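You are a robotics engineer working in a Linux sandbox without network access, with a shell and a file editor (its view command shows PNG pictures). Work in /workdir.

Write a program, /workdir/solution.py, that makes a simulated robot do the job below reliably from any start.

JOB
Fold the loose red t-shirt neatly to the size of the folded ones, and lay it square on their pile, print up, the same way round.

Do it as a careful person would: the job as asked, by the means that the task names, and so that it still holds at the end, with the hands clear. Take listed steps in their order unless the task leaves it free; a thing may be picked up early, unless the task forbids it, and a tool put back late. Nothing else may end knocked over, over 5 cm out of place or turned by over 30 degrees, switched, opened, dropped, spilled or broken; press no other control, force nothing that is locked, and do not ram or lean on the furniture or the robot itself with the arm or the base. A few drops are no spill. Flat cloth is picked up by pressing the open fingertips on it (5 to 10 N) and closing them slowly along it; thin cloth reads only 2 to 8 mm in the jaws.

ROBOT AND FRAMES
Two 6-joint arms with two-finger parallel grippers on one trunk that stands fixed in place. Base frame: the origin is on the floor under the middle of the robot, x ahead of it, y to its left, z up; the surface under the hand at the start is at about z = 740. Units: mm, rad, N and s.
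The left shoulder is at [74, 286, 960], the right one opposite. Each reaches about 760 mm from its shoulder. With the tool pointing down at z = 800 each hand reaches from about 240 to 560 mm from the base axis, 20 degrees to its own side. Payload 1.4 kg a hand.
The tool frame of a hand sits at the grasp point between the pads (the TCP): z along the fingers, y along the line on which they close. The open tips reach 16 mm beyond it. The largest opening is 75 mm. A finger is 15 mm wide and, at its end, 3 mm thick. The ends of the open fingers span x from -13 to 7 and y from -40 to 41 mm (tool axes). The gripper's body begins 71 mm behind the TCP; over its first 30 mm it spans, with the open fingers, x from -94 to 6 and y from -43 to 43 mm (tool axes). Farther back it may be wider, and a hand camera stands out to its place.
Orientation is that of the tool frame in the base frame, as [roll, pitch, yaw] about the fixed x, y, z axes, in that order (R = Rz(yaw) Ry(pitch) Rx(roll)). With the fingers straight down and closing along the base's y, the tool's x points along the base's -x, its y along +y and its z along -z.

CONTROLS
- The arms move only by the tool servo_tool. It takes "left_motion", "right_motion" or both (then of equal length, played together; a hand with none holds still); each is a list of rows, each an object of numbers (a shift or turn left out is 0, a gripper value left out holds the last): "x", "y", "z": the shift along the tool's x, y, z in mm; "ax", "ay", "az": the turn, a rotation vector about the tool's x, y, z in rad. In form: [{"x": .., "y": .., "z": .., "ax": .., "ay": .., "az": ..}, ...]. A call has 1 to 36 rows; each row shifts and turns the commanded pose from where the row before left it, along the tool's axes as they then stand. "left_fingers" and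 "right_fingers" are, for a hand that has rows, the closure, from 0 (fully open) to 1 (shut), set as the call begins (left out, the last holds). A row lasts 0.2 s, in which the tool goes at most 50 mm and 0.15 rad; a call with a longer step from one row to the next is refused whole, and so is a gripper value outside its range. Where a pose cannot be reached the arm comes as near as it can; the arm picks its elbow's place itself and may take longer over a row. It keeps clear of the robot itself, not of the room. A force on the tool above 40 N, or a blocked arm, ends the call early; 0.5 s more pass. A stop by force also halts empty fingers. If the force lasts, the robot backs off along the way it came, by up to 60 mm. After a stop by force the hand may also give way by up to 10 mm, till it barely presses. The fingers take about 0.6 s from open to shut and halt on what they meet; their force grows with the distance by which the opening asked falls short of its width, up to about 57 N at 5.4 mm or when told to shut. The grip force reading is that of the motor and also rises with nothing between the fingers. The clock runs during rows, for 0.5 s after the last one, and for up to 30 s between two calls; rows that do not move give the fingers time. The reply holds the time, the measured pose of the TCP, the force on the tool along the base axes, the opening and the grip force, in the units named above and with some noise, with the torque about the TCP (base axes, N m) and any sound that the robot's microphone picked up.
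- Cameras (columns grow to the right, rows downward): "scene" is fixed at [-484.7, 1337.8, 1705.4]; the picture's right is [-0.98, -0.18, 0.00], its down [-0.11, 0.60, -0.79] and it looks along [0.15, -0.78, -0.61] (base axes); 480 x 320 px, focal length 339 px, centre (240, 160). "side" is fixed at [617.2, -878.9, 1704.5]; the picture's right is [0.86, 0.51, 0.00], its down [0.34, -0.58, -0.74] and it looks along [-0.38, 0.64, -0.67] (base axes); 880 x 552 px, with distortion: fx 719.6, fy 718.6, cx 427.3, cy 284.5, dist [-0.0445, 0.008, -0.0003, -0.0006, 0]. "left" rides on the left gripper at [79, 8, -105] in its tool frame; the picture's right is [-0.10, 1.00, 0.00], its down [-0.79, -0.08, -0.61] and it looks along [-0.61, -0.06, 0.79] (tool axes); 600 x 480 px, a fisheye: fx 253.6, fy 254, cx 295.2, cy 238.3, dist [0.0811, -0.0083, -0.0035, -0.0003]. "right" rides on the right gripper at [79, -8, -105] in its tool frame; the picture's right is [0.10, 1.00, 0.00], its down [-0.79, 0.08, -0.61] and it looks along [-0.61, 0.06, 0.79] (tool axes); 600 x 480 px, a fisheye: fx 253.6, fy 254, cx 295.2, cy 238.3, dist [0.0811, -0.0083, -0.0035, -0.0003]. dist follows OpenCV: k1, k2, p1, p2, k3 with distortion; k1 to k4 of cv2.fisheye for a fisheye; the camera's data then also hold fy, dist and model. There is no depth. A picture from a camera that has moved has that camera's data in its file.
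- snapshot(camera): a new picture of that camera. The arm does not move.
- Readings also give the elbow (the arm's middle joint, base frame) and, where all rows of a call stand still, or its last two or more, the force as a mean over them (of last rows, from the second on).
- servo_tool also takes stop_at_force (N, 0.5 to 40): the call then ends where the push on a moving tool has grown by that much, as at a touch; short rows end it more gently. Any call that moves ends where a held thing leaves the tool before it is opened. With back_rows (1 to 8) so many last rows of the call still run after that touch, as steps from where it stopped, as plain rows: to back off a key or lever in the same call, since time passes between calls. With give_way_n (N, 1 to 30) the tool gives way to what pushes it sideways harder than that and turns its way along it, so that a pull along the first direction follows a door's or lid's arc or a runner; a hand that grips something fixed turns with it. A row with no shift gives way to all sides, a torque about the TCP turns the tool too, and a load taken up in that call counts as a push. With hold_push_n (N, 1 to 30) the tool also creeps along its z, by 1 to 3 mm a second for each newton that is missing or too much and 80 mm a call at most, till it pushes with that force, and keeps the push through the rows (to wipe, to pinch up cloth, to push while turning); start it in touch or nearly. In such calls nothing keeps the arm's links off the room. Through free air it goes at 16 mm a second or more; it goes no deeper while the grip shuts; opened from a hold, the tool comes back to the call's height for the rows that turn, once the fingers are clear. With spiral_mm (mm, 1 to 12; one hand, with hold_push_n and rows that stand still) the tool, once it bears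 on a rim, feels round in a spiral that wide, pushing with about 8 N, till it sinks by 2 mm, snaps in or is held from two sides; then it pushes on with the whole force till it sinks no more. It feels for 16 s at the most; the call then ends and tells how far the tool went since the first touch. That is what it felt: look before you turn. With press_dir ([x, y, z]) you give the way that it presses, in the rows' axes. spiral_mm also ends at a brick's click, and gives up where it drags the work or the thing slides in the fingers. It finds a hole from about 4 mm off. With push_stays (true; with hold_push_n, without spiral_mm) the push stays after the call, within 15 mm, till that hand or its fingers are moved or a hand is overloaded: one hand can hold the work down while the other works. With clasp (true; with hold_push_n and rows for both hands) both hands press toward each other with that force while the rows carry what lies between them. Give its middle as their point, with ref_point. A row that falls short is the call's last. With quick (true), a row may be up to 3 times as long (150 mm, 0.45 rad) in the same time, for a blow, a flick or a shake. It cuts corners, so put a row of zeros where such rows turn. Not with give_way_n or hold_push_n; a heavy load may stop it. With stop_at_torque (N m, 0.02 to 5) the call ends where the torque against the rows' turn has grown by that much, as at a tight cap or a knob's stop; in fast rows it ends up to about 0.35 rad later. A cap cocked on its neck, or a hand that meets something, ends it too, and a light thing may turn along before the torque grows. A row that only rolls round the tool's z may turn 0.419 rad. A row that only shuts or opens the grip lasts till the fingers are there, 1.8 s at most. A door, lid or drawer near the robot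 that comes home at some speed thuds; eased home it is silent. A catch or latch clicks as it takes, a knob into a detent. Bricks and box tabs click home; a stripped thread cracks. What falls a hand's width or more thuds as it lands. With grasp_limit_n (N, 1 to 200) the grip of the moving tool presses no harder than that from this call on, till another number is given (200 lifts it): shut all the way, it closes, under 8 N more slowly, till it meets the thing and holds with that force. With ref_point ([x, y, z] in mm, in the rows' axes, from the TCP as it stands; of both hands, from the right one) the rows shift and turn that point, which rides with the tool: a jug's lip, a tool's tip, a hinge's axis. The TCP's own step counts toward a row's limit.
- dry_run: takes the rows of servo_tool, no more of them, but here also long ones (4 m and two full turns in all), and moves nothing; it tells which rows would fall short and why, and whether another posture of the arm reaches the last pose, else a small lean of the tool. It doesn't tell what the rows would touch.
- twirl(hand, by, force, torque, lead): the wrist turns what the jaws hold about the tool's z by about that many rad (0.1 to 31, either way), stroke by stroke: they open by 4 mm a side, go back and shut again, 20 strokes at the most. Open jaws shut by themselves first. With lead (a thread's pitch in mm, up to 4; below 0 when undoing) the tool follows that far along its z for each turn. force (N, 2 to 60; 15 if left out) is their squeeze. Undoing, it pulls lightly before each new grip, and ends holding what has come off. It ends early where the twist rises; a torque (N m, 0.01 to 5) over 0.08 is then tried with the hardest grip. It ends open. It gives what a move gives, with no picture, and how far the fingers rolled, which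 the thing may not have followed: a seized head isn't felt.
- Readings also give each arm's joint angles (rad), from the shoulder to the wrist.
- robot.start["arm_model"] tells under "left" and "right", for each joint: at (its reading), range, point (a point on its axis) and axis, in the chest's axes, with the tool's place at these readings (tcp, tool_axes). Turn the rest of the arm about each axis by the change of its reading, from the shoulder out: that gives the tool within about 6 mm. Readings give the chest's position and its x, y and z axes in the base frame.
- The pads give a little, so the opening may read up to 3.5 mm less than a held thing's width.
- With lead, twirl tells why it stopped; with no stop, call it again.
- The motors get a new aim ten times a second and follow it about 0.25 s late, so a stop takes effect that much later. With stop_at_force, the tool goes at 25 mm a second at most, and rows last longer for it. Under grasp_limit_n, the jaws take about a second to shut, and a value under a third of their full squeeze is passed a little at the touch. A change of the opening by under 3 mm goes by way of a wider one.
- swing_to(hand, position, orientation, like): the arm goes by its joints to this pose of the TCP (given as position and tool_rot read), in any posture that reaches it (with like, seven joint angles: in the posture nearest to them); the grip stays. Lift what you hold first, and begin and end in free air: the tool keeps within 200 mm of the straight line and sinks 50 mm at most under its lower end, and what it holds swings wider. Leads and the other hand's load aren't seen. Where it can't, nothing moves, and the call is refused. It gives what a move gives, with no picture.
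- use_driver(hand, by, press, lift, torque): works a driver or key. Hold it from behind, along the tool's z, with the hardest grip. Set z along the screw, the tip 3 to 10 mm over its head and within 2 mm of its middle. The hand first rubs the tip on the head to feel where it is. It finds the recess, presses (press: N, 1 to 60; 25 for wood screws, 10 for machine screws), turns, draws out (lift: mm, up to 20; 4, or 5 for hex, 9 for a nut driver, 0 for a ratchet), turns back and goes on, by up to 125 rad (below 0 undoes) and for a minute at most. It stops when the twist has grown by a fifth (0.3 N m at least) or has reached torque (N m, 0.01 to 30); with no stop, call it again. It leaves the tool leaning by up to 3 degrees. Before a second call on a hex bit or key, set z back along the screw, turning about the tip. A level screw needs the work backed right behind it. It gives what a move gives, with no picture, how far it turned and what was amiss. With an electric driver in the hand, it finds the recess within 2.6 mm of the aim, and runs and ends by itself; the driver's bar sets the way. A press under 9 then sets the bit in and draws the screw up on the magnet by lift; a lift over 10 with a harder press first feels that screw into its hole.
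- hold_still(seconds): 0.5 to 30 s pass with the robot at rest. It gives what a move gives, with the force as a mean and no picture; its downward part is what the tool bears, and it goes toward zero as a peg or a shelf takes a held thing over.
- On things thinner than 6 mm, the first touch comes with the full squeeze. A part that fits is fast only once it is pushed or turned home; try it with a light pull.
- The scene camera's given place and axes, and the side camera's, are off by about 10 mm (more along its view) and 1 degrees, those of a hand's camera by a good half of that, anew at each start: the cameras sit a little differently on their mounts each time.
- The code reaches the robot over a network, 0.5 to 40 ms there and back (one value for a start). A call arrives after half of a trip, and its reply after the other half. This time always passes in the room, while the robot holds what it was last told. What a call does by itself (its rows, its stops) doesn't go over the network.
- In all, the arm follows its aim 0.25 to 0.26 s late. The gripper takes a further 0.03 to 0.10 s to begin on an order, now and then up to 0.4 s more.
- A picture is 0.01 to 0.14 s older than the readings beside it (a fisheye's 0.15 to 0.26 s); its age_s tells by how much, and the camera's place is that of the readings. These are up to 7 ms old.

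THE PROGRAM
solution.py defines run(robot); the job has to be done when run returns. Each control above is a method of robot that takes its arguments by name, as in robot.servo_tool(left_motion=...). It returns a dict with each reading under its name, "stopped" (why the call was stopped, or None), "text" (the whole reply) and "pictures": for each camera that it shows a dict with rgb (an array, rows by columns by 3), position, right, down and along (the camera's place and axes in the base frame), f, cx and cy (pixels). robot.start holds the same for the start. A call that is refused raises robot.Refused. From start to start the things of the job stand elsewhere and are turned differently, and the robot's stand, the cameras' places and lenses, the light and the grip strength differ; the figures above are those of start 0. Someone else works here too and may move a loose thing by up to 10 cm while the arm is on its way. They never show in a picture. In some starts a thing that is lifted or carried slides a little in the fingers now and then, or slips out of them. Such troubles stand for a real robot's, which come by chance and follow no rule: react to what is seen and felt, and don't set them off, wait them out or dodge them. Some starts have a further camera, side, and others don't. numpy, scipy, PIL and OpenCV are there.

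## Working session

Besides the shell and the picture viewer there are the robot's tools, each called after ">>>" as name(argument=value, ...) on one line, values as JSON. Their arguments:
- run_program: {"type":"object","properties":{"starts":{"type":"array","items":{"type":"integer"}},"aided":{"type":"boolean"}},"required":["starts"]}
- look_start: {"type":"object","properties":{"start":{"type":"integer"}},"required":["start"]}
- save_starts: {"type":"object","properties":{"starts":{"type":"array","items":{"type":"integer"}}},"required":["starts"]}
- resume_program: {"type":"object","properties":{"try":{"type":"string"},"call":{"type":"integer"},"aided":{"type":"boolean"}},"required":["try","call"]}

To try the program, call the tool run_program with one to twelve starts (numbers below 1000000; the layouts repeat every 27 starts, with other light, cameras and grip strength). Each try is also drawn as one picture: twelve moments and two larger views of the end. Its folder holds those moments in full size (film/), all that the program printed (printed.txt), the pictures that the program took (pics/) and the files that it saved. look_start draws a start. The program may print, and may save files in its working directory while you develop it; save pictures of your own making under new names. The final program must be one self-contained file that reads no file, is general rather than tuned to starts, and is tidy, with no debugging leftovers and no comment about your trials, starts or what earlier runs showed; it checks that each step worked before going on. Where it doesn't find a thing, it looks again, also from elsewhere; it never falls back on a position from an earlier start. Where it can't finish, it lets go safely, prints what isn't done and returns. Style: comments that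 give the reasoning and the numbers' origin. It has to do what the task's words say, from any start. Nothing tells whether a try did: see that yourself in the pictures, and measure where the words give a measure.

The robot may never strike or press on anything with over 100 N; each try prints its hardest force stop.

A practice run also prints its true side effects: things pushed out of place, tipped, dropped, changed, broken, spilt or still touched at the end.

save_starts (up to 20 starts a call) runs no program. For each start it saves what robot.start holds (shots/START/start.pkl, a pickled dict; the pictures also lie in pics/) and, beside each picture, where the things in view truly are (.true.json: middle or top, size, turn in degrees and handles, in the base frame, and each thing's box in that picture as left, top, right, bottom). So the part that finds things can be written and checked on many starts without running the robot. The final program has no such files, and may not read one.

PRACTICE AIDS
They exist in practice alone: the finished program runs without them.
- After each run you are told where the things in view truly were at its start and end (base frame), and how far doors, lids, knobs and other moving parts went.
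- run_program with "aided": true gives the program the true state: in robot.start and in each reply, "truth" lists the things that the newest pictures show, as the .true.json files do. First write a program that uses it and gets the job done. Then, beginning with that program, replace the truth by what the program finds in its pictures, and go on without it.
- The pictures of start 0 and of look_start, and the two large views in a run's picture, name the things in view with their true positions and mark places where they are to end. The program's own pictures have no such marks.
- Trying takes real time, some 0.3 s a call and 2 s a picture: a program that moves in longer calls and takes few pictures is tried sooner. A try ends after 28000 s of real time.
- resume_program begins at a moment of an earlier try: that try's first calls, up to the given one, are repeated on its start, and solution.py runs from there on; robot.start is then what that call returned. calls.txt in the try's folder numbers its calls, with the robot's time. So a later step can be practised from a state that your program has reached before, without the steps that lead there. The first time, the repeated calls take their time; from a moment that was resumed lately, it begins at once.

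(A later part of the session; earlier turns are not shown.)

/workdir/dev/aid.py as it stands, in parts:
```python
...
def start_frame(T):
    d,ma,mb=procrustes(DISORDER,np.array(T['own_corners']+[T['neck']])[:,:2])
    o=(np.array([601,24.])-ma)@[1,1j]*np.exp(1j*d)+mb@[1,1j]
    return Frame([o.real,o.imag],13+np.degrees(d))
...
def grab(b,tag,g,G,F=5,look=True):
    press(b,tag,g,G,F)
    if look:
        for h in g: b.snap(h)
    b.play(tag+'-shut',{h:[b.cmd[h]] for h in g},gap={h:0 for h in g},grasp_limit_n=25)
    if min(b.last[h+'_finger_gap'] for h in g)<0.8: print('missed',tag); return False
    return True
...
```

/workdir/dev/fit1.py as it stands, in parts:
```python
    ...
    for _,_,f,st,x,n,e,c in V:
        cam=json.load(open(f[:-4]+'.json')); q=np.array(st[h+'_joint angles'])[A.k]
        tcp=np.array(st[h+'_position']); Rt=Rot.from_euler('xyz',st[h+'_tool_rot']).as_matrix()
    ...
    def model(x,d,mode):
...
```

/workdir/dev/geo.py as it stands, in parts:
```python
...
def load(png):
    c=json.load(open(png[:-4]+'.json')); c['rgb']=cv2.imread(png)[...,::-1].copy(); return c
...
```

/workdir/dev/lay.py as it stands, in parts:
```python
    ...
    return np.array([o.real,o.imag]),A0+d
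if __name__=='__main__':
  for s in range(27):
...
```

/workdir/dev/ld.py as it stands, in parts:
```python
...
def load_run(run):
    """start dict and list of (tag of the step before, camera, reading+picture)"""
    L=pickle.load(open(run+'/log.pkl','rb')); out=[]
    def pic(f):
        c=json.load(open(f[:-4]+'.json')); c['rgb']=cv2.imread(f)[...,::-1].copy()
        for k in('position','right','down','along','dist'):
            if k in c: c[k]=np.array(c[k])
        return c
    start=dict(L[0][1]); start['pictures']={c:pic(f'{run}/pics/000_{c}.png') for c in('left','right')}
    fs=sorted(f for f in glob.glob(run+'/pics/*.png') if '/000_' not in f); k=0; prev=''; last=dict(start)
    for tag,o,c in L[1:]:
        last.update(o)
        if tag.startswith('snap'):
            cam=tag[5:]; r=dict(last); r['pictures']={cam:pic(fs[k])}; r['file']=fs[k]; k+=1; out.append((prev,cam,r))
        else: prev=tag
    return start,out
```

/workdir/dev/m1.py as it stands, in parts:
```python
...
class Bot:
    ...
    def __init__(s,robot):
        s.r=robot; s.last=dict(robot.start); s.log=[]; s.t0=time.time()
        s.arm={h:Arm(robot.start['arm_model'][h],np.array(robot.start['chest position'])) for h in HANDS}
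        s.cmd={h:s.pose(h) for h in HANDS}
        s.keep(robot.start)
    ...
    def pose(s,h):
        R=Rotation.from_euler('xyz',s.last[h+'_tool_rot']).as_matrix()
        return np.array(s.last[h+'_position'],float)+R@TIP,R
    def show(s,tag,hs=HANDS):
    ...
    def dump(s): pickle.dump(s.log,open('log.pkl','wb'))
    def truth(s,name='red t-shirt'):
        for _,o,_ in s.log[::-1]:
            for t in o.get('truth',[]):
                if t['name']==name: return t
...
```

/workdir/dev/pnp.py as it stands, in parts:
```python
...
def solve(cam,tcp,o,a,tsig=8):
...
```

View /workdir/view/a.png

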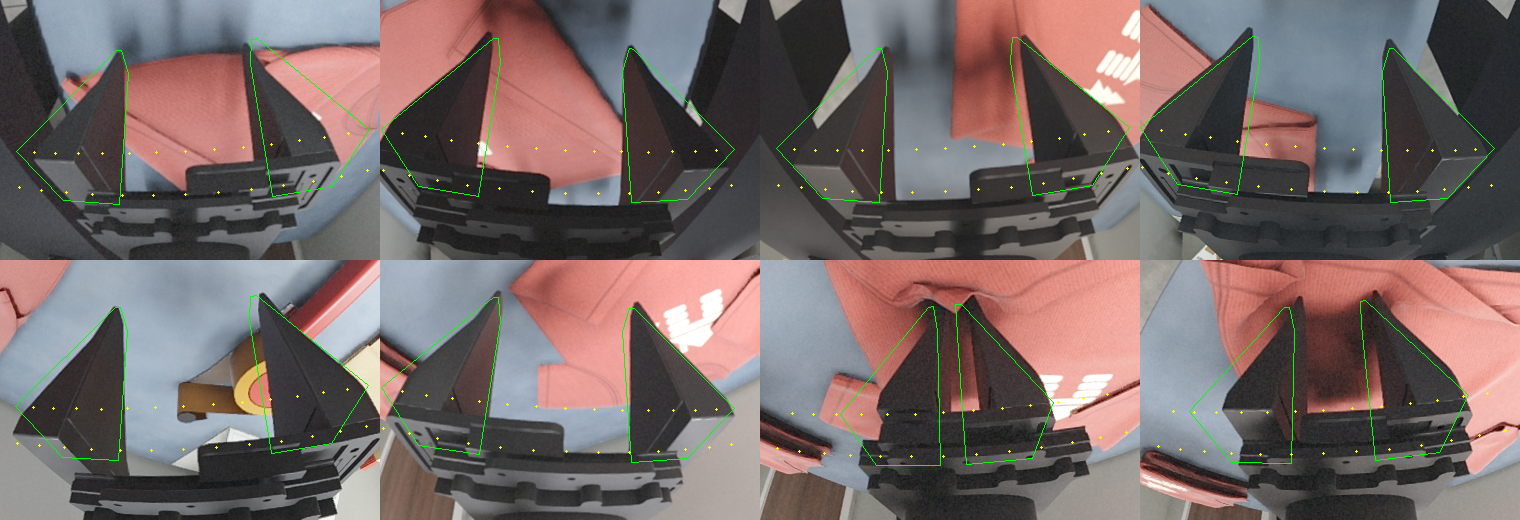

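```bash
cd /workdir; cat > dev/p0_base.py <<'E'
import time

import cv2
import numpy as np
from scipy.spatial import cKDTree
from scipy.spatial.transform import Rotation

HANDS = ("left", "right")
SIDE = {"left": 1.0, "right": -1.0}     # sign of each arm's y
TABLE = 740.0                           # height of the table top
TIP = np.array([-3.0, 0.0, 16.0])       # middle between the ends of the fingers, in tool axes
OPEN = 75.0                             # largest opening of the jaws
UP = np.array([0.0, 0.0, 1.0])


# ---------------------------------------------------------------- geometry

def turn(vector):
    return cv2.Rodrigues(np.asarray(vector, float))[0]


def turn_of(R):
    return Rotation.from_matrix(R).as_rotvec()


def unit(v):
    v = np.asarray(v, float)
    return v / np.maximum(np.linalg.norm(v, axis=-1, keepdims=True), 1e-9)


def heading(degrees):
    return np.array([np.cos(np.radians(degrees)), np.sin(np.radians(degrees))])


def bearing(v):
    return float(np.degrees(np.arctan2(v[1], v[0])))


def wrap(degrees):
    return (degrees + 180.0) % 360.0 - 180.0


def at(xy, height):
    return np.array([xy[0], xy[1], TABLE + height], float)


def down(yaw=0.0, tilt=0.0):
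    """Fingers down and closing across the yaw; tilt swings their ends toward the yaw."""
    return turn(UP * np.radians(yaw)) @ turn([0, -np.radians(tilt), 0]) @ np.diag([-1.0, 1.0, -1.0])


def lean(R, toward, degrees):
    """R with the fingers' ends swung toward a level direction."""
    return turn(np.cross(unit([toward[0], toward[1], 0.0]), UP) * np.radians(degrees)) @ R


class Frame:
    """Level axes: u along the angle, v to its left."""

    def __init__(self, origin, angle):
        self.origin, self.angle = np.array(origin, float), float(angle)
        self.u, self.v = heading(angle), heading(angle + 90)

    def __call__(self, u, v):
        return self.origin + np.multiply.outer(u, self.u) + np.multiply.outer(v, self.v)

    def local(self, points):
        return (np.asarray(points)[..., :2] - self.origin) @ np.array([self.u, self.v]).T


# ---------------------------------------------------------------- the arms' geometry

class Arm:
    """One arm's kinematics, with the errors of its joint readings and of its camera's mount."""

    # Expected size of the errors: six joint zeros (rad), sag of the three pitch joints
    # (rad per N m), turn (rad) and shift (mm) of the camera on the hand.
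    SPREAD = np.r_[[0.03] * 6, [0.004] * 3, [0.012] * 3, [4.0] * 3]
    SAG = np.zeros(3)

    def __init__(self, model, chest):
        self.used = used = [i for i, axis in enumerate(model["axis"]) if np.any(axis)]
        self.q0 = np.array(model["at"])[used]
        self.axis = unit(np.array(model["axis"])[used])
        self.point = P = np.array(model["point"])[used] + chest
        self.range = np.array(model["range"])[used]
        self.tcp, self.R0 = np.array(model["tcp"]) + chest, np.array(model["tool_axes"]).T
        self.base = P[0, :2]
        wrist = P[5] + self.axis[5] * ((P[4] - P[5]) @ self.axis[5])    # where the last two axes meet
        self.wrist = self.R0.T @ (wrist - self.tcp)
        self.links = [np.linalg.norm(P[1, :2] - self.base), np.linalg.norm(P[2] - P[1]),
                      np.linalg.norm(P[3] - P[2]), np.linalg.norm(wrist - P[3])]
        self.bend0 = self.q0[3] - self.posture(self.tcp, self.R0)[1]
        self.error = np.zeros(len(self.SPREAD))

    def chain(self, q):
        """TCP, tool axes, and every joint's point and axis at these angles."""
        R, t, points, axes = np.eye(3), np.zeros(3), [], []
        for axis, point, angle in zip(self.axis, self.point, q - self.q0):
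            points.append(R @ point + t)
            axes.append(R @ axis)
            step = turn(axis * angle)
            t, R = t + R @ (point - step @ point), R @ step
        return R @ self.tcp + t, R @ self.R0, np.array(points), np.array(axes)

    def angles(self, tcp, R, q):
        """The joint angles near q that give this pose."""
        for _ in range(12):
            p, Q, points, axes = self.chain(q)
            miss = np.r_[tcp - p, 200 * turn_of(R @ Q.T)]
            if np.abs(miss).max() < 0.5:
                break
            J = np.vstack([np.cross(axes, p - points).T, 200 * axes.T])
            q = q + np.clip(np.linalg.solve(J.T @ J + 20 * np.eye(6), J.T @ miss), -0.5, 0.5)
        return q

    def correction(self, q, error=None):
        """Shift of the TCP and turn of the hand from where they are read to where they are."""
        error = self.error if error is None else error
        p, R, points, axes = self.chain(q)
        # Rough masses (kg) of upper arm, forearm, wrist and hand; the fitted sag takes up their scale.
        masses = ((0.7, (points[1] + points[2]) / 2), (0.8, (points[2] + points[3]) / 2), (0.4, points[4]), (0.8, points[5]))
        torque = [sum(np.cross(c - points[j], -UP) @ axes[j] * m * 0.0098 for m, c in masses[j - 1:]) for j in (1, 2, 3)]
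        p2, R2 = self.chain(q + error[:6] + np.r_[0, (self.SAG + error[6:9]) * torque, 0, 0])[:2]
        return p2 - p, R2 @ R.T

    def posture(self, tcp, R):
        """Shoulder-to-wrist span, wrist bend and hand roll that this pose asks for."""
        offset, upper, fore, last = self.links
        c = tcp + R @ self.wrist
        out = np.append(unit(c[:2] - self.base), 0.0)
        pitch = np.arctan2(R[:, 2] @ out, -R[2, 2])
        r = np.linalg.norm(c[:2] - self.base) - offset - last * np.sin(pitch)
        h = c[2] + last * np.cos(pitch) - self.point[1, 2]
        span = np.hypot(r, h)
        rise = np.arctan2(h, r) - np.arccos(np.clip((fore**2 + span**2 - upper**2) / (2 * fore * span), -1, 1))
        hinge = out * np.cos(pitch) + UP * np.sin(pitch)
        return span, rise - pitch, np.arctan2(hinge @ R[:, 1], -hinge @ R[:, 0])

    def lean_needed(self, tip, R):
        """Least outward lean (degrees) that keeps the elbow and the wrist off their limits."""
        for degrees in range(0, 80, 2):
            Q = lean(R, tip[:2] - self.base, degrees)
            span, bend, _ = self.posture(tip - Q @ TIP, Q)
            if span < self.links[1] + self.links[2] - 12 and abs(bend + self.bend0) < self.range[3, 1] - 0.05:
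                return degrees
        return 80
E
cat > dev/p1_view.py <<'E'


# ---------------------------------------------------------------- pictures

RED = 0.15          # (R - G) / (R + G) is about 0.35 on the shirts and below 0 on the table
CLOTH = 4.0         # height at which the outline of flat cloth is seen
APEX = np.array([4.0, 1.5, 16.0])   # the corner of a finger's end that its camera sees (y from the jaw's face)
# A finger's cross-sections as (z, x from, x to, thickness); they fix what it hides.
FINGER = ((16, -13, 5, 3), (-20, -22, 6, 14), (-55, -40, 6, 34), (-75, -40, 6, 34))


class View:
    """A hand camera's picture with the readings that go with it."""

    def __init__(self, hand, arm, picture, reading):
        self.hand, self.arm, self.lens = hand, arm, picture
        self.rgb = picture["rgb"]
        self.q = np.array(reading[hand + "_joint angles"])[arm.used]
        self.tcp = np.array(reading[hand + "_position"], float)
        self.tool = Rotation.from_euler("xyz", reading[hand + "_tool_rot"]).as_matrix()
        self.gap = reading[hand + "_finger_gap"]
        axes = Rotation.from_matrix(np.array([picture[k] for k in ("right", "down", "along")]).T).as_matrix()
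        self.mount = self.tool.T @ (np.asarray(picture["position"]) - self.tcp), self.tool.T @ axes
        self.own = np.zeros(6)          # what this one picture is off by beyond the arm's errors
        self.place()
        colour = cv2.GaussianBlur(self.rgb.astype(np.float32), (0, 0), 0.9)
        r, g, b = cv2.split(colour)
        self.red = (r - g) / (r + g + 14)
        self.blue = (b - r) / (b + r + 14)
        self.light = g
        self.free = self.unhidden()

    def mounted(self, error):
        return self.mount[0] + error[12:15], turn(error[9:12]) @ self.mount[1]

    def pose(self, error=None):
        error = self.arm.error if error is None else error
        shift, rotation = self.arm.correction(self.q, error)
        position, axes = self.mounted(error)
        tool = rotation @ self.tool
        return self.tcp + shift + tool @ position + self.own[3:], turn(self.own[:3]) @ tool @ axes

    def place(self):
        self.position, self.axes = self.pose()

    def pixels(self, rays):
        """Fisheye projection of directions in camera axes."""
        k, across = self.lens["dist"], np.hypot(rays[..., 0], rays[..., 1]) + 1e-9
        t = np.minimum(np.arctan2(across, rays[..., 2]), 1.5)
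        scale = t * (1 + t**2 * (k[0] + t**2 * (k[1] + t**2 * (k[2] + t**2 * k[3])))) / across
        return np.stack([self.lens["cx"] + self.lens["f"] * scale * rays[..., 0],
                         self.lens["cy"] + self.lens["fy"] * scale * rays[..., 1]], -1)

    def rays(self, pixels):
        k = self.lens["dist"]
        a = (pixels - [self.lens["cx"], self.lens["cy"]]) / [self.lens["f"], self.lens["fy"]]
        t = bent = np.linalg.norm(a, axis=-1, keepdims=True) + 1e-9
        for _ in range(8):
            t = bent / (1 + t**2 * (k[0] + t**2 * (k[1] + t**2 * (k[2] + t**2 * k[3]))))
        return np.concatenate([a * np.sin(t) / bent, np.cos(t)], -1)

    def project(self, points):
        return self.pixels((points - self.position) @ self.axes)

    def ground(self, rays, height):
        """Where rays (camera axes) meet the level plane at this height over the table."""
        d = rays @ self.axes.T
        return self.position[:2] + d[..., :2] * ((TABLE + height - self.position[2]) / np.minimum(d[..., 2], -1e-3))[..., None]

    def on_hand(self, points, error=None):
        """Pixels of points given in tool axes."""
        position, axes = self.mounted(self.arm.error if error is None else error)
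        return self.pixels((points - position) @ axes)

    def unhidden(self):
        """Mask of the pixels inside the lens's circle that the hand itself does not cover."""
        hidden = np.zeros(self.rgb.shape[:2], np.uint8)
        for side in (-1, 1):
            corners = [[x, side * (self.gap / 2 + y), z] for z, x0, x1, w in FINGER for x in (x0, x1) for y in (0, w)]
            cv2.fillConvexPoly(hidden, cv2.convexHull(self.on_hand(np.array(corners, float)).astype(np.int32)), 1)
        top = int(self.on_hand(np.array([6.0, 0.0, -55.0]))[1])
        hidden[top:] = 1
        margin = 5 if self.arm.error.any() else 13      # the camera's mount is 10 px off until calibrated
        hidden = cv2.dilate(hidden, cv2.getStructuringElement(cv2.MORPH_ELLIPSE, (2 * margin + 1,) * 2))
        lens = np.zeros_like(hidden)
        cv2.circle(lens, (int(self.lens["cx"]), int(self.lens["cy"])), 292, 1, -1)
        lens[:3] = lens[:, :3] = lens[:, -3:] = 0
        return (lens > 0) & (hidden == 0)

    def edges(self):
        """Rays to the red's border, rays a pixel farther out, and whether table (else print) lies there."""
        def sample(image, p):
            return cv2.remap(image.astype(np.float32), p[None].astype(np.float32), None, cv2.INTER_LINEAR)[0]
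        mask = cv2.morphologyEx((self.red > RED).astype(np.uint8), cv2.MORPH_OPEN, np.ones((3, 3), np.uint8))
        found = [c[::2, 0] for c in cv2.findContours(mask, cv2.RETR_LIST, cv2.CHAIN_APPROX_NONE)[0] if len(c) > 12]
        p = np.vstack(found + [np.zeros((1, 2))]).astype(float)
        smooth = cv2.GaussianBlur(np.clip(self.red, -0.1, 0.4), (0, 0), 1.3)
        out = -unit(np.c_[sample(cv2.Sobel(smooth, -1, 1, 0), p), sample(cv2.Sobel(smooth, -1, 0, 1), p)])
        inner, outer = sample(self.red, p - 3 * out), sample(self.red, p + 3 * out)
        for _ in range(2):      # slide each point to where the redness is halfway between its sides
            slope = np.maximum(sample(self.red, p - out) - sample(self.red, p + out), 0.04) / 2
            p += out * np.clip((sample(self.red, p) - (inner + outer) / 2) / slope, -1, 1)[:, None]
        lighter = sample(self.light, p + 2 * out) / (sample(self.light, p - 3 * out) + 1)
        table = (sample(self.blue, p + 4 * out) > 0.03) & (sample(self.light, p + 4 * out) > 18)
        white = ~table & (lighter > 1.5) & (sample(self.light, p + 2 * out) > 110)
        keep = (table | white) & (inner > RED + 0.03) & (sample(self.free, p) > 0.99) & (sample(self.blue, p - 3 * out) < 0)
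        return self.rays(p[keep]), self.rays((p + out)[keep]), table[keep]


def fingertips(views):
    """Pixels of both fingers' ends. Only the fingers stay dark in every one of a hand's pictures."""
    bright = np.max([v.rgb.max(2) for v in views], 0).astype(np.float32)
    tips = []
    for side in (-1, 1):
        x, y = views[0].on_hand(APEX * [1, side, 1] + [0, side * views[0].gap / 2, 0]).astype(int)
        window = bright[y - 30:y + 45, x - 35:x + 35]
        dark = (window < (np.percentile(window, 8) + np.median(window[:12])) / 2).astype(np.uint8)
        _, label, stats, _ = cv2.connectedComponentsWithStats(dark)
        rows, columns = np.nonzero(label == 1 + np.argmax(stats[1:, cv2.CC_STAT_AREA]))
        end = rows <= rows.min() + 2
        tips.append([x - 35 + columns[end].mean(), y - 30 + rows.min() - 0.5])
    return np.array(tips)


def calibrate(views, arms):
    """Fit the arms' errors so that all pictures put the shirt's outline and print in the same place.

    Returns each picture's median misfit in mm."""
    size = len(Arm.SPREAD)
    first = {hand: i * size for i, hand in enumerate(HANDS)}
    spread = np.r_[Arm.SPREAD, Arm.SPREAD, np.tile([0.003] * 3 + [0.7] * 3, len(views))]
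    edges = [v.edges() for v in views]
    seen = {hand: fingertips([v for v in views if v.hand == hand]) for hand in HANDS}
    for gate in (45, 35, 25, 18, 12, 8, 6, 4, 4, 3, 3):
        state = np.r_[arms["left"].error, arms["right"].error, np.concatenate([v.own for v in views])]
        H, g = np.diag(spread**-2), -state / spread**2
        clouds = []
        for i, (view, (rays, beyond, table)) in enumerate(zip(views, edges)):
            # How the camera turns and shifts with each unknown.
            moves = np.zeros((6, len(state)))
            moves[:, 2 * size + 6 * i:2 * size + 6 * i + 6] = np.eye(6)
            for k, step in enumerate(np.diag(Arm.SPREAD * 0.05)):
                position, axes = view.pose(view.arm.error + step)
                moves[:, first[view.hand] + k] = np.r_[turn_of(axes @ view.axes.T), position - view.position] / step[k]
            p = view.ground(rays, CLOTH)
            reach = np.c_[p - view.position[:2], np.full(len(p), TABLE + CLOTH - view.position[2])]
            use = (np.linalg.norm(reach[:, :2], axis=1) < -2 * reach[:, 2]) & (np.abs(p - [470, 0]).max(1) < 430) & (table | (gate <= 8))
            use &= view.wanted(p) if hasattr(view, 'wanted') else True
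            along = view.ground(unit(rays + 0.004 * np.cross(rays, unit(beyond - rays))), CLOTH) - p
            normal = unit(along[:, ::-1] * [1, -1])
            pixel = ((view.ground(beyond, CLOTH) - p) * normal).sum(1)
            normal *= np.sign(pixel)[:, None]
            parallax = (reach[:, :2] * normal).sum(1) / -reach[:, 2]
            lifted = np.c_[normal, parallax]
            J = np.c_[np.cross(reach, lifted), lifted]
            clouds.append([x[use] for x in (p, normal, table, J, pixel, parallax)] + [moves])
        keys = [np.c_[p, gate * 1.5 * normal, 1e3 * table] for p, normal, table, *_ in clouds]
        misfits = [[] for _ in views]
        for b, (pb, nb, _, Jb, sb, hb, mb) in enumerate(clouds):
            tree = cKDTree(keys[b])
            for a, (pa, na, table, Ja, sa, ha, ma) in enumerate(clouds):
                if a == b or min(len(pa), len(pb)) < 20:
                    continue
                distance, j = tree.query(keys[a], distance_upper_bound=gate + 2)
                i = np.nonzero(np.isfinite(distance))[0]
                j = j[i]
                miss = ((pa[i] - pb[j]) * unit(na[i] + nb[j])).sum(1)
                # Folded edges stand up to 10 mm higher than flat ones, so unlike viewing angles count less.
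                noise = 0.3 + 0.25 * (sa[i]**2 + sb[j]**2) + (np.where(table[i], 4, 1) * (ha[i] - hb[j]))**2 + (gate / 8)**2
                weight = 0.3 / len(views) / (noise + miss**2)
                J, moves = np.c_[Ja[i], -Jb[j]], np.vstack([ma, mb])
                H += moves.T @ (J.T * weight @ J) @ moves
                g -= moves.T @ (J.T @ (weight * miss))
                misfits[a].append(np.abs(miss))
        for hand in HANDS:
            view = next(v for v in views if v.hand == hand)
            ends = np.array([APEX * [1, side, 1] + [0, side * view.gap / 2, 0] for side in (-1, 1)])
            now = view.on_hand(ends).ravel()
            J = np.zeros((4, len(state)))
            for k, step in enumerate(np.diag(Arm.SPREAD * 0.05)):
                J[:, first[hand] + k] = (view.on_hand(ends, view.arm.error + step).ravel() - now) / step[k]
            H += J.T @ J * TIPW
            g += J.T @ (seen[hand].ravel() - now) * TIPW
        state += np.linalg.solve(H, g)
        for hand in HANDS:
            arms[hand].error = state[first[hand]:first[hand] + size].copy()
        for view, own in zip(views, state[2 * size:].reshape(-1, 6)):
            view.own = own.copy()
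            view.place()
    return [np.median(np.concatenate(m + [[9.0]])) for m in misfits]
TIPW=1.0
E
cat > dev/tcal.py <<'E'
import sys; from ld import *
exec(open('/workdir/dev/p0_base.py').read()+open('/workdir/dev/p1_view.py').read())
np.set_printoptions(suppress=True,linewidth=200,precision=1)
def setup(run,sel=None):
    st,V=load_run(run); arms={h:Arm(st['arm_model'][h],np.array(st['chest position'])) for h in HANDS}
    views=[View(h,arms[h],st['pictures'][h],st) for h in HANDS]+[View(c,arms[c],r['pictures'][c],r) for _,c,r in V if c in HANDS]
    return st,arms,views
def plot(views,truth,s=1.2):
    im=np.zeros((int(760/s),int(1000/s),3),np.uint8)
    for i,v in enumerate(views):
        r,_,t=v.edges(); p=v.ground(r,CLOTH); ok=np.linalg.norm(p-v.position[:2],axis=1)<2*(v.position[2]-TABLE)
        c=cv2.cvtColor(np.uint8([[[(i*37)%180,200,255]]]),cv2.COLOR_HSV2BGR)[0,0]
        u=((450-p[ok,1])/s).astype(int); w=((860-p[ok,0])/s).astype(int); k=(u>=0)&(w>=0)&(u<im.shape[1])&(w<im.shape[0]); im[w[k],u[k]]=c
    for q in truth: cv2.circle(im,(int((450-q[1])/s),int((860-q[0])/s)),5,(255,255,255),1)
    return im
if __name__=='__main__':
    TIPW=float(sys.argv[1]); ims=[]
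    for run in sys.argv[2:]:
        st,arms,views=setup(run); t=time.time()
        m=calibrate(views,arms); print(run[-12:],'t',round(time.time()-t,1),'misfit',np.array(m))
        for h in HANDS:
            e=arms[h].error; vs=[v for v in views if v.hand==h]; v=vs[0]
            ends=np.array([APEX*[1,s,1]+[0,s*v.gap/2,0] for s in(-1,1)])
            print('  ',h[0],'dq',np.degrees(e[:6]),'sag',np.degrees(e[6:9]*10),'cam',np.degrees(e[9:12]),e[12:],'tip px',(fingertips(vs)-v.on_hand(ends)).ravel(),'own',np.degrees(np.std([v.own[:3] for v in vs])).round(2),np.std([v.own[3:] for v in vs]).round(2))
        T=[t for t in st['truth'] if t['name']=='red t-shirt'][0]
        ims.append(plot(views,T['own_corners']+[T['neck']]))
    cv2.imwrite('/workdir/view/a.png',np.vstack([np.hstack(ims[i:i+2]) for i in range(0,min(4,len(ims)),2)]))
E
cd dev; python3 tcal.py 0 ../runs/010_start*
```

```text
s/010_start0 t 2.8 misfit [1.1 0.9 0.8 0.7 0.8 0.7 1.2 1.1 0.9 0.5 0.8 0.8 0.6 0.7 0.8 0.7 0.8 0.7 0.8 0.7]
   l dq [ 1.9 -0.8 -0.8  0.4  1.8  1.5] sag [0.3 0.6 2. ] cam [-0.2 -0.6 -0.4] [9.3 3.  2.4] tip px [  3.8 -10.4  -1.   -8.6] own 0.16 0.42
   r dq [-0.5 -2.   0.5  2.1  2.1  2.2] sag [ 1.7 -0.3  2.4] cam [-0.4 -0.3  0.1] [-2.4  4.8  8. ] tip px [ 5.1 -8.8  2.9 -4.4] own 0.15 0.47
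/010_start10 t 2.7 misfit [0.7 0.7 0.7 0.7 0.6 0.6 1.2 1.2 0.4 1.  0.9 0.8 0.6 0.7 0.6 0.7 0.5 0.8 0.7 0.7]
   l dq [ 2.7 -0.1 -1.  -0.6 -0.5  1.3] sag [ 0.4 -2.9  1.8] cam [ 0.6 -0.6  0. ] [ 2.6 -3.1 -1.6] tip px [  4.1  -9.8   3.6 -10.7] own 0.12 0.32
   r dq [-1.9  1.3 -7.8  7.6  3.1 -0.4] sag [1.2 6.5 3.2] cam [-0.   0.1 -0. ] [ 4.4 -0.8  6. ] tip px [ -9.9 -16.6  -8.  -15.6] own 0.27 1.12
/010_start12 t 2.8 misfit [0.8 0.6 0.8 0.6 0.7 0.6 1.5 0.7 0.5 0.7 0.9 0.7 0.6 0.5 0.7 0.7 0.7 0.8 0.7 0.6]
   l dq [ 2.  -0.9  0.3 -0.7  1.8  2.2] sag [ 1.  -0.3  2.7] cam [ 0.3 -0.2 -0.1] [-2.3 -3.4  3.4] tip px [-1.  -1.2  2.6 -3.3] own 0.14 0.54
   r dq [ 0.2 -1.1  0.1  1.7  3.1 -3.8] sag [0.8 0.8 0.7] cam [ 0.2 -0.4 -0.4] [ 2.2 -3.   0.9] tip px [ 0.9 -6.5 -0.1 -5.7] own 0.13 0.41
/010_start14 t 2.6 misfit [0.9 0.7 0.7 0.6 0.8 0.6 1.6 1.  0.8 0.7 0.9 0.8 0.6 0.7 0.9 0.6 0.9 0.6 0.7 0.6]
   l dq [ 0.2 -0.7 -0.6  1.6 -1.5  3.4] sag [0.5 0.7 2.5] cam [-0.2 -0.8 -0.7] [-2.9  3.2 11.4] tip px [  2.3 -10.1  -3.6 -13. ] own 0.16 0.5
   r dq [-0.9 -2.1  0.7  2.2  0.3  1.1] sag [1.7 1.  1.9] cam [-0.6 -0.4  0.2] [-1.1 -0.1  3.1] tip px [ 0.1 -3.4  0.4 -2.8] own 0.1 0.34
/010_start23 t 2.5 misfit [0.7 0.5 0.6 0.6 0.6 0.5 1.2 0.9 0.6 0.6 0.7 0.6 0.8 0.5 0.7 0.6 0.7 0.5 0.6 0.6]
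   l dq [-1.   0.3 -0.   1.5 -1.2  1. ] sag [0.3 0.1 1.2] cam [ 0.3 -0.3 -0.1] [-4.4 -0.6  4.8] tip px [ 0.5  0.2  6.  -1.5] own 0.08 0.23
   r dq [ 1.4 -2.2  1.4 -2.4  0.5  0.9] sag [ 1.5  0.7 -0.1] cam [-0.3 -0.1  0.3] [-2.4 -1.7 -0.5] tip px [-1.1 -3.1  1.4 -2.6] own 0.08 0.23
s/010_start4 t 2.7 misfit [0.6 0.8 0.6 0.9 0.6 0.7 1.2 1.2 0.5 0.9 0.7 0.8 0.5 0.8 0.7 0.7 0.7 0.9 0.7 0.9]
   l dq [-1.2 -0.3 -0.7  2.4  0.6  2. ] sag [ 0.6 -1.   2.6] cam [0.1 0.2 0. ] [-0.2 -5.3  5. ] tip px [ 0.9 -7.5 -1.  -8.2] own 0.11 0.36
   r dq [ 1.8 -1.3 -0.2 -2.7  0.3 -1.7] sag [ 0.9  1.2 -0.3] cam [-0.4 -0.2 -0.3] [-4.4  1.6  2.6] tip px [-1.6 -6.6 -2.1 -6.4] own 0.11 0.34
```

View /workdir/view/a.png

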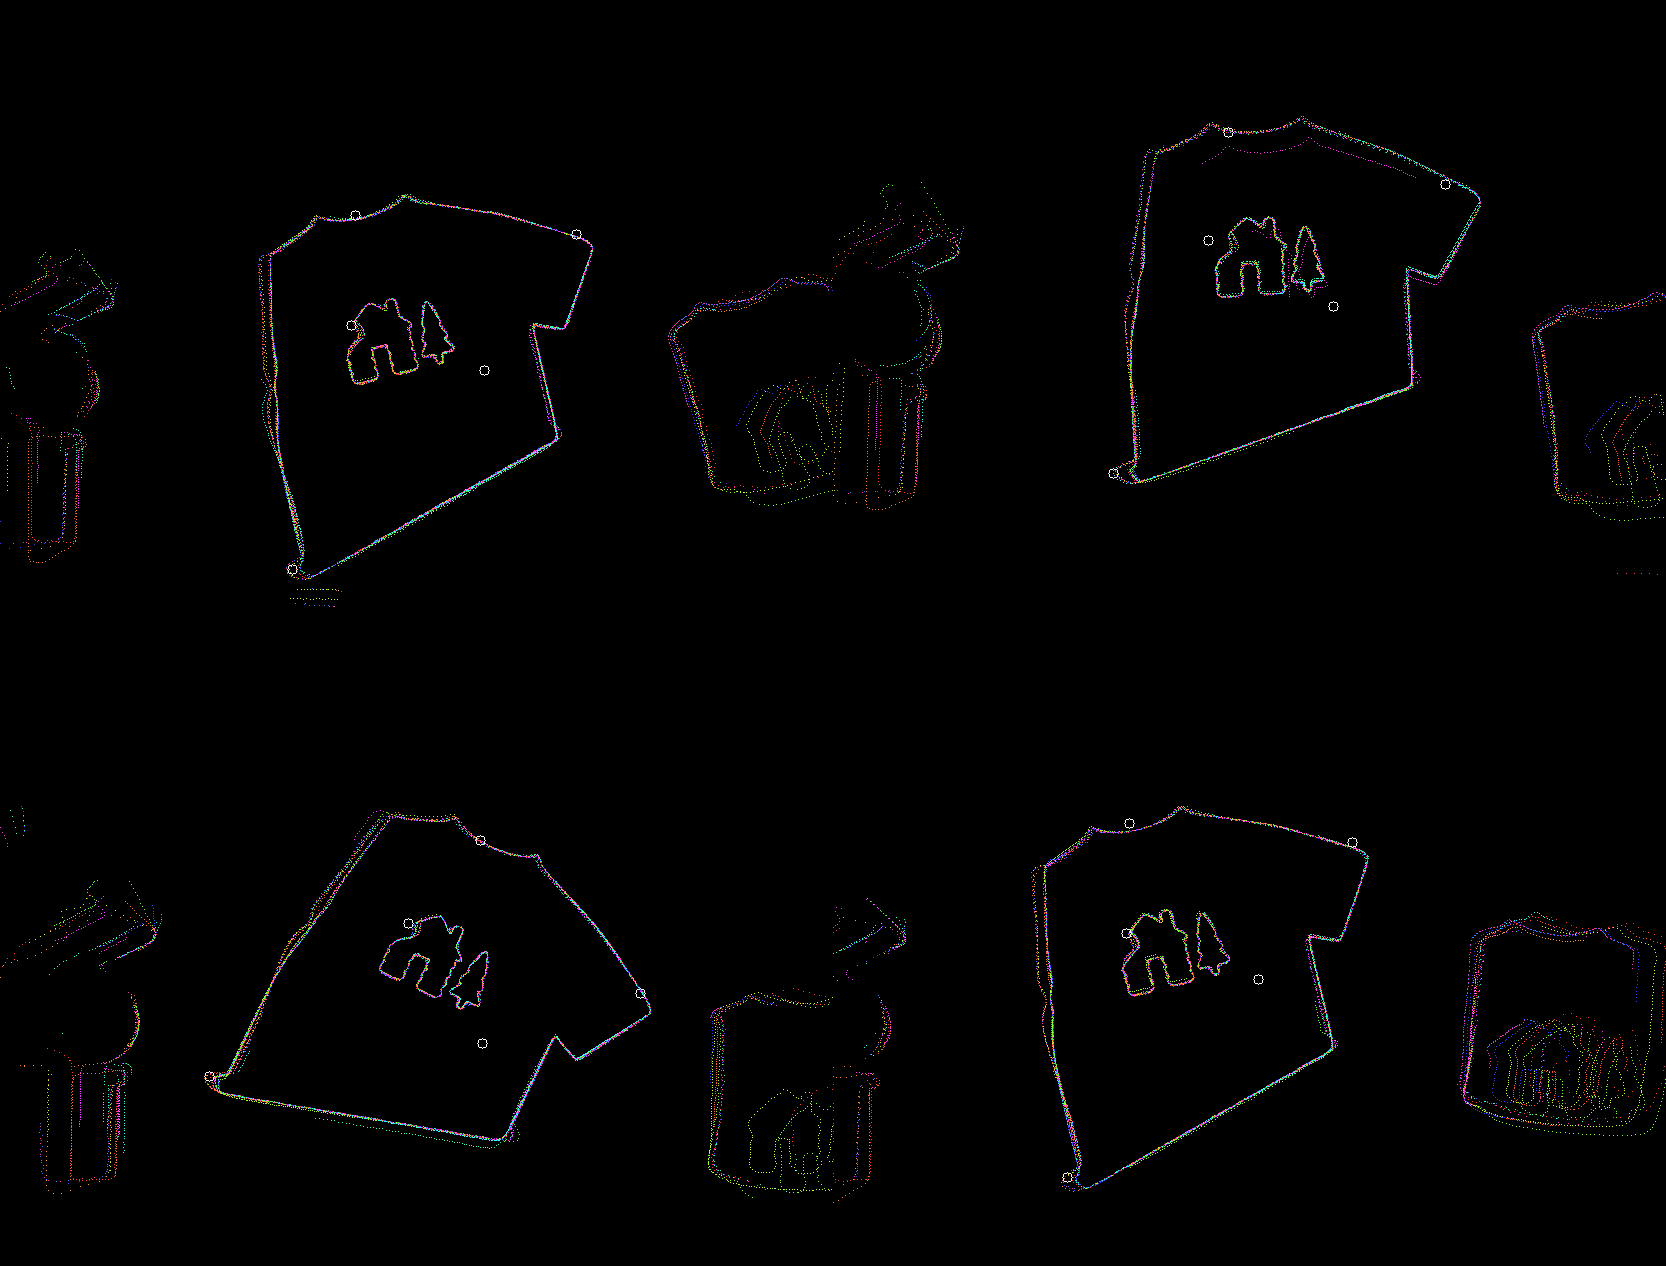

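```bash
cd /workdir/dev; python3 - <<'E'
from tcal import *
import pickle
D={h:[] for h in HANDS}
for k in range(27):
    st=pickle.load(open(f'../shots/{k}/start.pkl','rb'))
    for h in HANDS:
        arm=Arm(st['arm_model'][h],np.array(st['chest position'])); v=View(h,arm,st['pictures'][h],st)
        ends=np.array([APEX*[1,s,1]+[0,s*v.gap/2,0] for s in(-1,1)])
        try: D[h].append((fingertips([v])-v.on_hand(ends)).ravel())
        except Exception as e: print(k,h,e)
for h in HANDS:
    d=np.array(D[h]); print(h,'median',np.median(d,0),'mad',1.48*np.median(np.abs(d-np.median(d,0)),0), 'spacing',np.median(d[:,2]-d[:,0]), np.std(d[:,2]-d[:,0]))
print(v.mount, v.on_hand(ends), v.on_hand(ends+[1,0,0])-v.on_hand(ends), v.on_hand(ends+[0,0,1])-v.on_hand(ends))
E
```

```text
left median [ 0.6 -0.6  1.7 -1.7] mad [8.  4.4 9.  6.6] spacing 2.811191620972153 5.458209361711706
right median [-6.8 -6.6 -1.  -3.9] mad [13.8 10.9  7.9  6.2] spacing 1.9616440752959932 12.712681872493095
(array([  78.5,   -7.6, -104.9]), array([[ 0.1, -0.8, -0.6],
       [ 1. ,  0.1,  0.1],
       [-0. , -0.6,  0.8]])) [[226.6 206.3]
 [362.7 217.7]] [[-0.1 -1.5]
 [ 0.4 -1.4]] [[ 0.4 -0.9]
 [-0.4 -0.9]]
```

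```bash
cd /workdir/dev; python3 - <<'E'
s=open('p1_view.py').read()
s=s.replace("APEX = np.array([4.0, 1.5, 16.0])","APEX = np.array([5.5, 2.1, 16.0])")
s=s.replace("def calibrate(views, arms):","def calibrate(views, arms, region):")
s=s.replace("""            use = (np.linalg.norm(reach[:, :2], axis=1) < -2 * reach[:, 2]) & (np.abs(p - [470, 0]).max(1) < 430) & (table | (gate <= 8))
            use &= view.wanted(p) if hasattr(view, 'wanted') else True
""","""            use = (np.linalg.norm(reach[:, :2], axis=1) < -1.6 * reach[:, 2]) & region(p, gate + 15) & (table | (gate <= 8))
""")
s=s.replace("(gate / 8)**2","(gate / 4)**2 * (gate > 4)")
open('p1_view.py','w').write(s)
s=open('tcal.py').read()
s=s.replace("        m=calibrate(views,arms);","        T=[t for t in st['truth'] if t['name']=='red t-shirt'][0]; W=true_frame(T)\n        m=calibrate(views,arms,lambda p,d:(lambda q:(q[:,0]<15+d)&(q[:,0]>-420-d)&(q[:,1]<170+d)&(q[:,1]>-262-d))(W.local(p)));")
s=s.replace("ims.append(plot(views,T['own_corners']+[T['neck']]))","ALL.append(np.vstack([W.local(v.ground(v.edges()[0],CLOTH)) for v in views if v.position[2]>1080]))")
s=s[:s.index("    cv2.imwrite")]+'''    im=np.zeros((1040,1000,3),np.uint8); im[::100]=60; im[:,::100]=60; C=[(255,255,255),(0,0,255),(0,255,0),(255,100,0),(0,255,255),(255,0,255)]
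    for p,c in zip(ALL,C*3):
        u=((200-p[:,1])*2).astype(int); w=((50-p[:,0])*2).astype(int); k=(u>=0)&(w>=0)&(u<1000)&(w<1040); im[w[k],u[k]]=c
    cv2.imwrite('/workdir/view/a.png',im)
'''
s=s.replace("if __name__","""MESS=np.array([[-396,168],[-217,-108],[-81,-254],[-128,34],[0,0.]]); ALL=[]
def true_frame(T):
    b=np.array(T['own_corners']+[T['neck']])[:,:2]@[1,1j]; a=MESS@[1,1j]; d=np.angle(((b-b.mean())*(a-a.mean()).conj()).sum()); o=b.mean()-a.mean()*np.exp(1j*d)
    return Frame([o.real,o.imag],np.degrees(d))
if __name__""")
open('tcal.py','w').write(s)
E
python3 tcal.py 1 ../runs/010_start*
```

```text
s/010_start0 t 2.4 misfit [1.  0.8 0.9 0.7 0.8 0.7 0.6 1.1 0.9 0.5 0.7 0.8 0.6 0.7 0.8 0.6 1.  0.8 0.9 0.7]
   l dq [ 1.5 -0.3 -0.4 -0.7  1.6  0.8] sag [-0.1  2.2  2. ] cam [-0.1 -0.8 -0.7] [10.3  1.9 -4.9] tip px [ 1.2 -1.1 -1.1 -0. ] own 0.15 0.45
   r dq [-0.4 -1.7  0.8  1.7  2.1  3.4] sag [ 1.6 -0.6  2.9] cam [-0.4 -0.3 -1.1] [-2.5  1.5  3.8] tip px [ 1.2 -1.1 -0.   0.5] own 0.16 0.51
/010_start10 t 2.5 misfit [0.8 0.6 0.6 0.7 0.6 0.5 1.3 1.2 0.6 2.5 0.8 0.6 0.6 0.6 0.7 0.6 0.6 0.5 0.6 0.7]
   l dq [ 2.9  0.3 -1.2 -1.7 -0.6  0.9] sag [0.1 0.6 1.8] cam [ 0.5 -0.5 -0.3] [ 0.4 -6.1 -6. ] tip px [ 1.6 -0.3  0.3 -1.4] own 0.13 0.38
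   r dq [-2.3 -0.6 -0.5  4.2  2.9  0. ] sag [1.  1.6 1.7] cam [-0.2  0.1 -0.6] [-0.9  4.3  0.6] tip px [ 0.4 -0.1  0.4 -0.4] own 0.11 0.41
/010_start12 t 2.5 misfit [0.7 0.5 0.7 0.6 0.6 0.6 1.6 0.7 0.5 0.6 0.9 0.7 0.6 0.5 0.7 0.7 0.6 0.8 0.7 0.6]
   l dq [ 2.2 -0.7  0.2 -0.5  1.7  2.5] sag [ 0.9 -0.6  2.4] cam [ 0.2 -0.1  0. ] [-3.  -3.8  4. ] tip px [ 0.5  0.6  0.3 -0.6] own 0.14 0.48
   r dq [ 0.1 -0.4 -0.1  1.3  3.  -3.8] sag [0.6 2.1 0.5] cam [ 0.1 -0.6 -0.5] [ 2.6 -3.5 -3. ] tip px [ 0.2 -0.5 -0.6  0.1] own 0.13 0.39
/010_start14 t 2.4 misfit [1.  0.7 0.9 0.7 1.  0.6 1.2 1.3 1.  0.6 0.9 0.8 0.7 0.7 0.9 0.6 1.1 0.6 0.9 0.7]
   l dq [ 0.5  0.5 -0.8  0.6 -1.8  4. ] sag [-0.2  2.4  3. ] cam [-0.3 -0.9 -0.2] [-3.2  4.2  3.7] tip px [ 1.4 -0.  -1.  -1.6] own 0.16 0.53
   r dq [-1.3 -2.7  1.6  2.3  0.4  1.1] sag [2.1 0.3 1.2] cam [-0.6 -0.5  0.1] [-0.4 -0.3  1.2] tip px [ 0.3  0.2 -0.3  0.3] own 0.1 0.31
/010_start23 t 2.3 misfit [0.5 0.5 0.5 0.6 0.4 0.5 1.4 1.  0.5 0.5 0.6 0.5 0.6 0.5 0.6 0.5 0.6 0.4 0.5 0.6]
   l dq [-1.7 -0.6  0.6  1.6 -1.3  0.7] sag [0.6 0.2 0.9] cam [ 0.  -0.1 -0.1] [-5.1 -2.8  7. ] tip px [ 0.5  0.7  0.6 -0.3] own 0.07 0.21
   r dq [ 1.9 -1.6  0.8 -2.4  0.3  1. ] sag [1.1 1.2 0.3] cam [-0.2 -0.   0.3] [-2.7 -1.5 -0.9] tip px [ 0.  -0.1 -0.1  0. ] own 0.07 0.21
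s/010_start4 t 2.4 misfit [0.6 0.5 0.6 0.7 0.5 0.4 0.7 0.9 0.5 0.5 0.8 0.6 0.5 0.6 0.6 0.7 0.7 0.6 0.7 0.7]
   l dq [-1.2  0.1 -0.5  2.   0.4  1.8] sag [ 0.5 -0.4  1.8] cam [0.2 0.2 0.1] [-0.3 -5.1 -0.3] tip px [ 0.7  0.  -0.1 -0.7] own 0.11 0.4
   r dq [ 1.6 -2.   0.8 -2.8  0.2 -1.9] sag [ 1.5  0.8 -1.2] cam [-0.2 -0.1 -0.2] [-5.1  3.4 -1.1] tip px [ 0.1 -0.  -0.6  0. ] own 0.09 0.32
```

View /workdir/view/a.png

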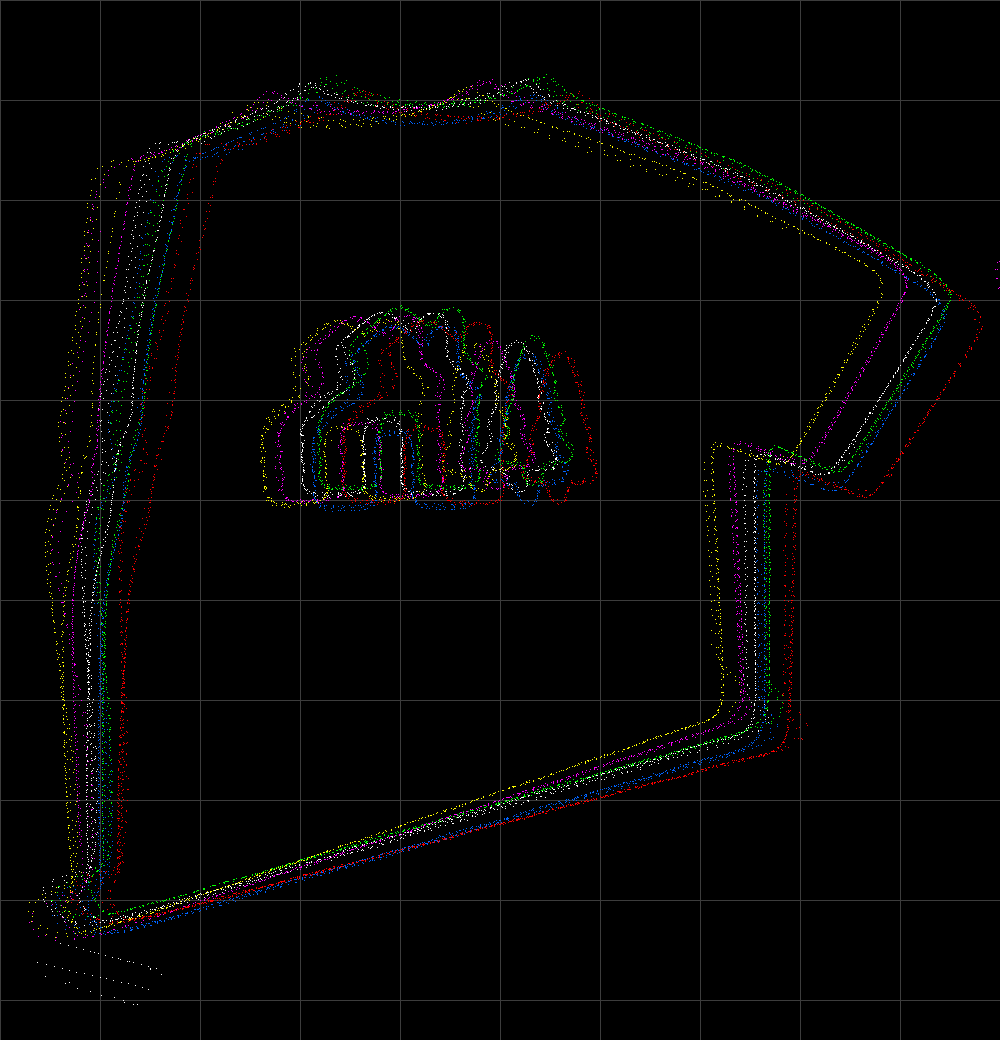

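```bash
cd /workdir/dev; cat > tanch.py <<'E'
from tcal import *
import tcal
from scipy.optimize import least_squares
# per-picture free pose against a reference outline in the true frame
def reg(W): return lambda p,d:(lambda q:(q[:,0]<15+d)&(q[:,0]>-420-d)&(q[:,1]<170+d)&(q[:,1]>-262-d))(W.local(p))
def cloud(v,W):
    r,b,t=v.edges(); p=v.ground(r,CLOTH); al=v.ground(unit(r+0.004*np.cross(r,unit(b-r))),CLOTH)-p; n=unit(al[:,::-1]*[1,-1]); n*=np.sign(((v.ground(b,CLOTH)-p)*n).sum(1))[:,None]
    ok=reg(W)(p,10)&(np.linalg.norm(p-v.position[:2],axis=1)<1.4*(v.position[2]-TABLE))
    return r[ok],W.local(p)[ok],(n@np.array([W.u,W.v]).T)[ok],t[ok]
R={}
for run in sys.argv[1:]:
    st,arms,views=setup(run); T=[t for t in st['truth'] if t['name']=='red t-shirt'][0]; W=true_frame(T)
    calibrate(views,arms,reg(W)); R[run]=(W,arms,views)
W,_,views=R[sys.argv[1]]; C=[cloud(v,W) for v in views if v.position[2]>1100]
P=np.vstack([c[1] for c in C]); N=np.vstack([c[2] for c in C]); tree=cKDTree(np.c_[P,10*N])
for run,(W,arms,views) in R.items():
    C=[cloud(v,W) for v in views]; p=np.vstack([c[1] for c in C])[::5]; n=np.vstack([c[2] for c in C])[::5]; t=np.concatenate([c[3] for c in C])[::5]; x=np.zeros(4)
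    f=lambda x,p:(lambda z:np.c_[z.real,z.imag])((p@[1,1j]+200)*np.exp(1j*x[2]/300+x[3]/300)-200+x[0]+1j*x[1])
    for g in(20,10,5,3,2,1):
        k=t|(g<4); j=tree.query(np.c_[f(x,p[k]),10*n[k]])[1]; x=least_squares(lambda x:((f(x,p[k])-P[j])*N[j]).sum(1),x,loss='cauchy',f_scale=g).x
    print(run[-12:],'shift',x[:2],'turn',np.degrees(x[2]/300).round(1),'scale%',(x[3]/3).round(1))
    for h in HANDS:
        out=[]
        for v in views:
            if v.hand!=h: continue
            s,Q=v.arm.correction(v.q); tip=v.tcp+s+Q@v.tool@TIP; l=f(x,W.local(tip)[None])[0]
            out.append(np.r_[W(*l),tip[2]]-v.tcp-v.tool@TIP)
        print('   ',h[0],np.array(out).round().astype(int).tolist())
E
python3 tanch.py ../runs/010_start*
```

```text
s/010_start0 shift [ 0.  -0.1] turn -0.0 scale% 0.0
    l [[-2, -3, -2], [0, -2, -2], [-1, -4, -1], [-2, -8, 1], [0, -3, 1], [-1, -5, -1], [0, -3, -1], [-1, -6, 0], [-1, -5, 0], [0, -2, -2]]
    r [[-6, -10, 2], [-14, -5, -1], [-6, -10, 2], [-9, -12, 0], [-6, -12, 4], [-6, -10, 0], [-10, -10, 2], [-9, -10, -1], [-7, -11, 2], [-14, -5, -1]]
/010_start10 shift [ 3.4 19.8] turn 1.7 scale% -0.1
    l [[-5, -7, 1], [1, 0, 6], [-1, -7, 0], [-3, -9, 0], [-2, -8, 0], [1, -6, 1], [0, -5, 3], [-1, -7, 3], [-1, -8, 0], [2, 0, 5]]
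    r [[-3, -12, 2], [-10, -3, -6], [-4, -12, 2], [-5, -14, -1], [1, -14, 5], [-6, -11, -1], [-6, -10, 1], [-6, -11, -5], [-3, -13, 2], [-10, -3, -6]]
/010_start12 shift [-3.1  7.5] turn 0.2 scale% 0.3
    l [[-5, 0, 0], [-2, 2, 2], [-2, -2, 0], [-4, -6, 0], [-2, 1, 2], [-1, -2, -1], [-2, 1, 2], [-2, -4, 1], [-3, -3, 0], [-2, 2, 2]]
    r [[-6, -6, -1], [-6, -3, -6], [-4, -7, -2], [-2, -4, -2], [1, -6, 1], [-8, -6, -3], [-3, -6, -1], [-3, -6, -4], [-3, -7, -1], [-6, -3, -6]]
/010_start14 shift [6.5 5.1] turn 0.1 scale% 0.2
    l [[-3, -1, -1], [0, -4, -2], [-3, -3, -2], [-5, -2, -5], [-6, 2, -2], [0, -3, -1], [-3, -2, -3], [-2, -4, -4], [-4, -2, -2], [0, -4, -2]]
    r [[-9, -7, 3], [-14, 1, -2], [-8, -9, 3], [-7, -12, -1], [-7, -11, 3], [-8, -7, 2], [-11, -7, 0], [-9, -8, -2], [-8, -10, 3], [-14, 1, -2]]
/010_start23 shift [  1.8 -18.9] turn -2.4 scale% 1.5
    l [[-2, 6, 0], [2, -1, -3], [-1, 2, 0], [2, 0, -3], [-2, 6, -1], [1, 0, 0], [0, 3, -2], [2, 0, -3], [-1, 2, 0], [2, -1, -3]]
    r [[-7, 0, -2], [-9, -3, 1], [-6, 1, -1], [-3, 0, -1], [-8, 2, 0], [-5, -1, -1], [-8, -1, 0], [-5, -1, 1], [-6, 1, -1], [-9, -3, 1]]
s/010_start4 shift [ 1.3 -9.8] turn -2.2 scale% 0.4
    l [[-2, 2, 2], [-4, 1, 0], [-3, 2, 1], [-5, 0, -2], [-3, 5, 2], [-2, 1, 0], [-4, 3, 1], [-4, 0, -1], [-4, 2, 1], [-4, 1, 0]]
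    r [[-10, 4, 0], [-12, -1, 4], [-10, 2, 0], [-6, 2, 1], [-9, 6, 1], [-10, 1, 1], [-10, 2, 3], [-9, 0, 4], [-9, 2, 0], [-12, -1, 4]]
```

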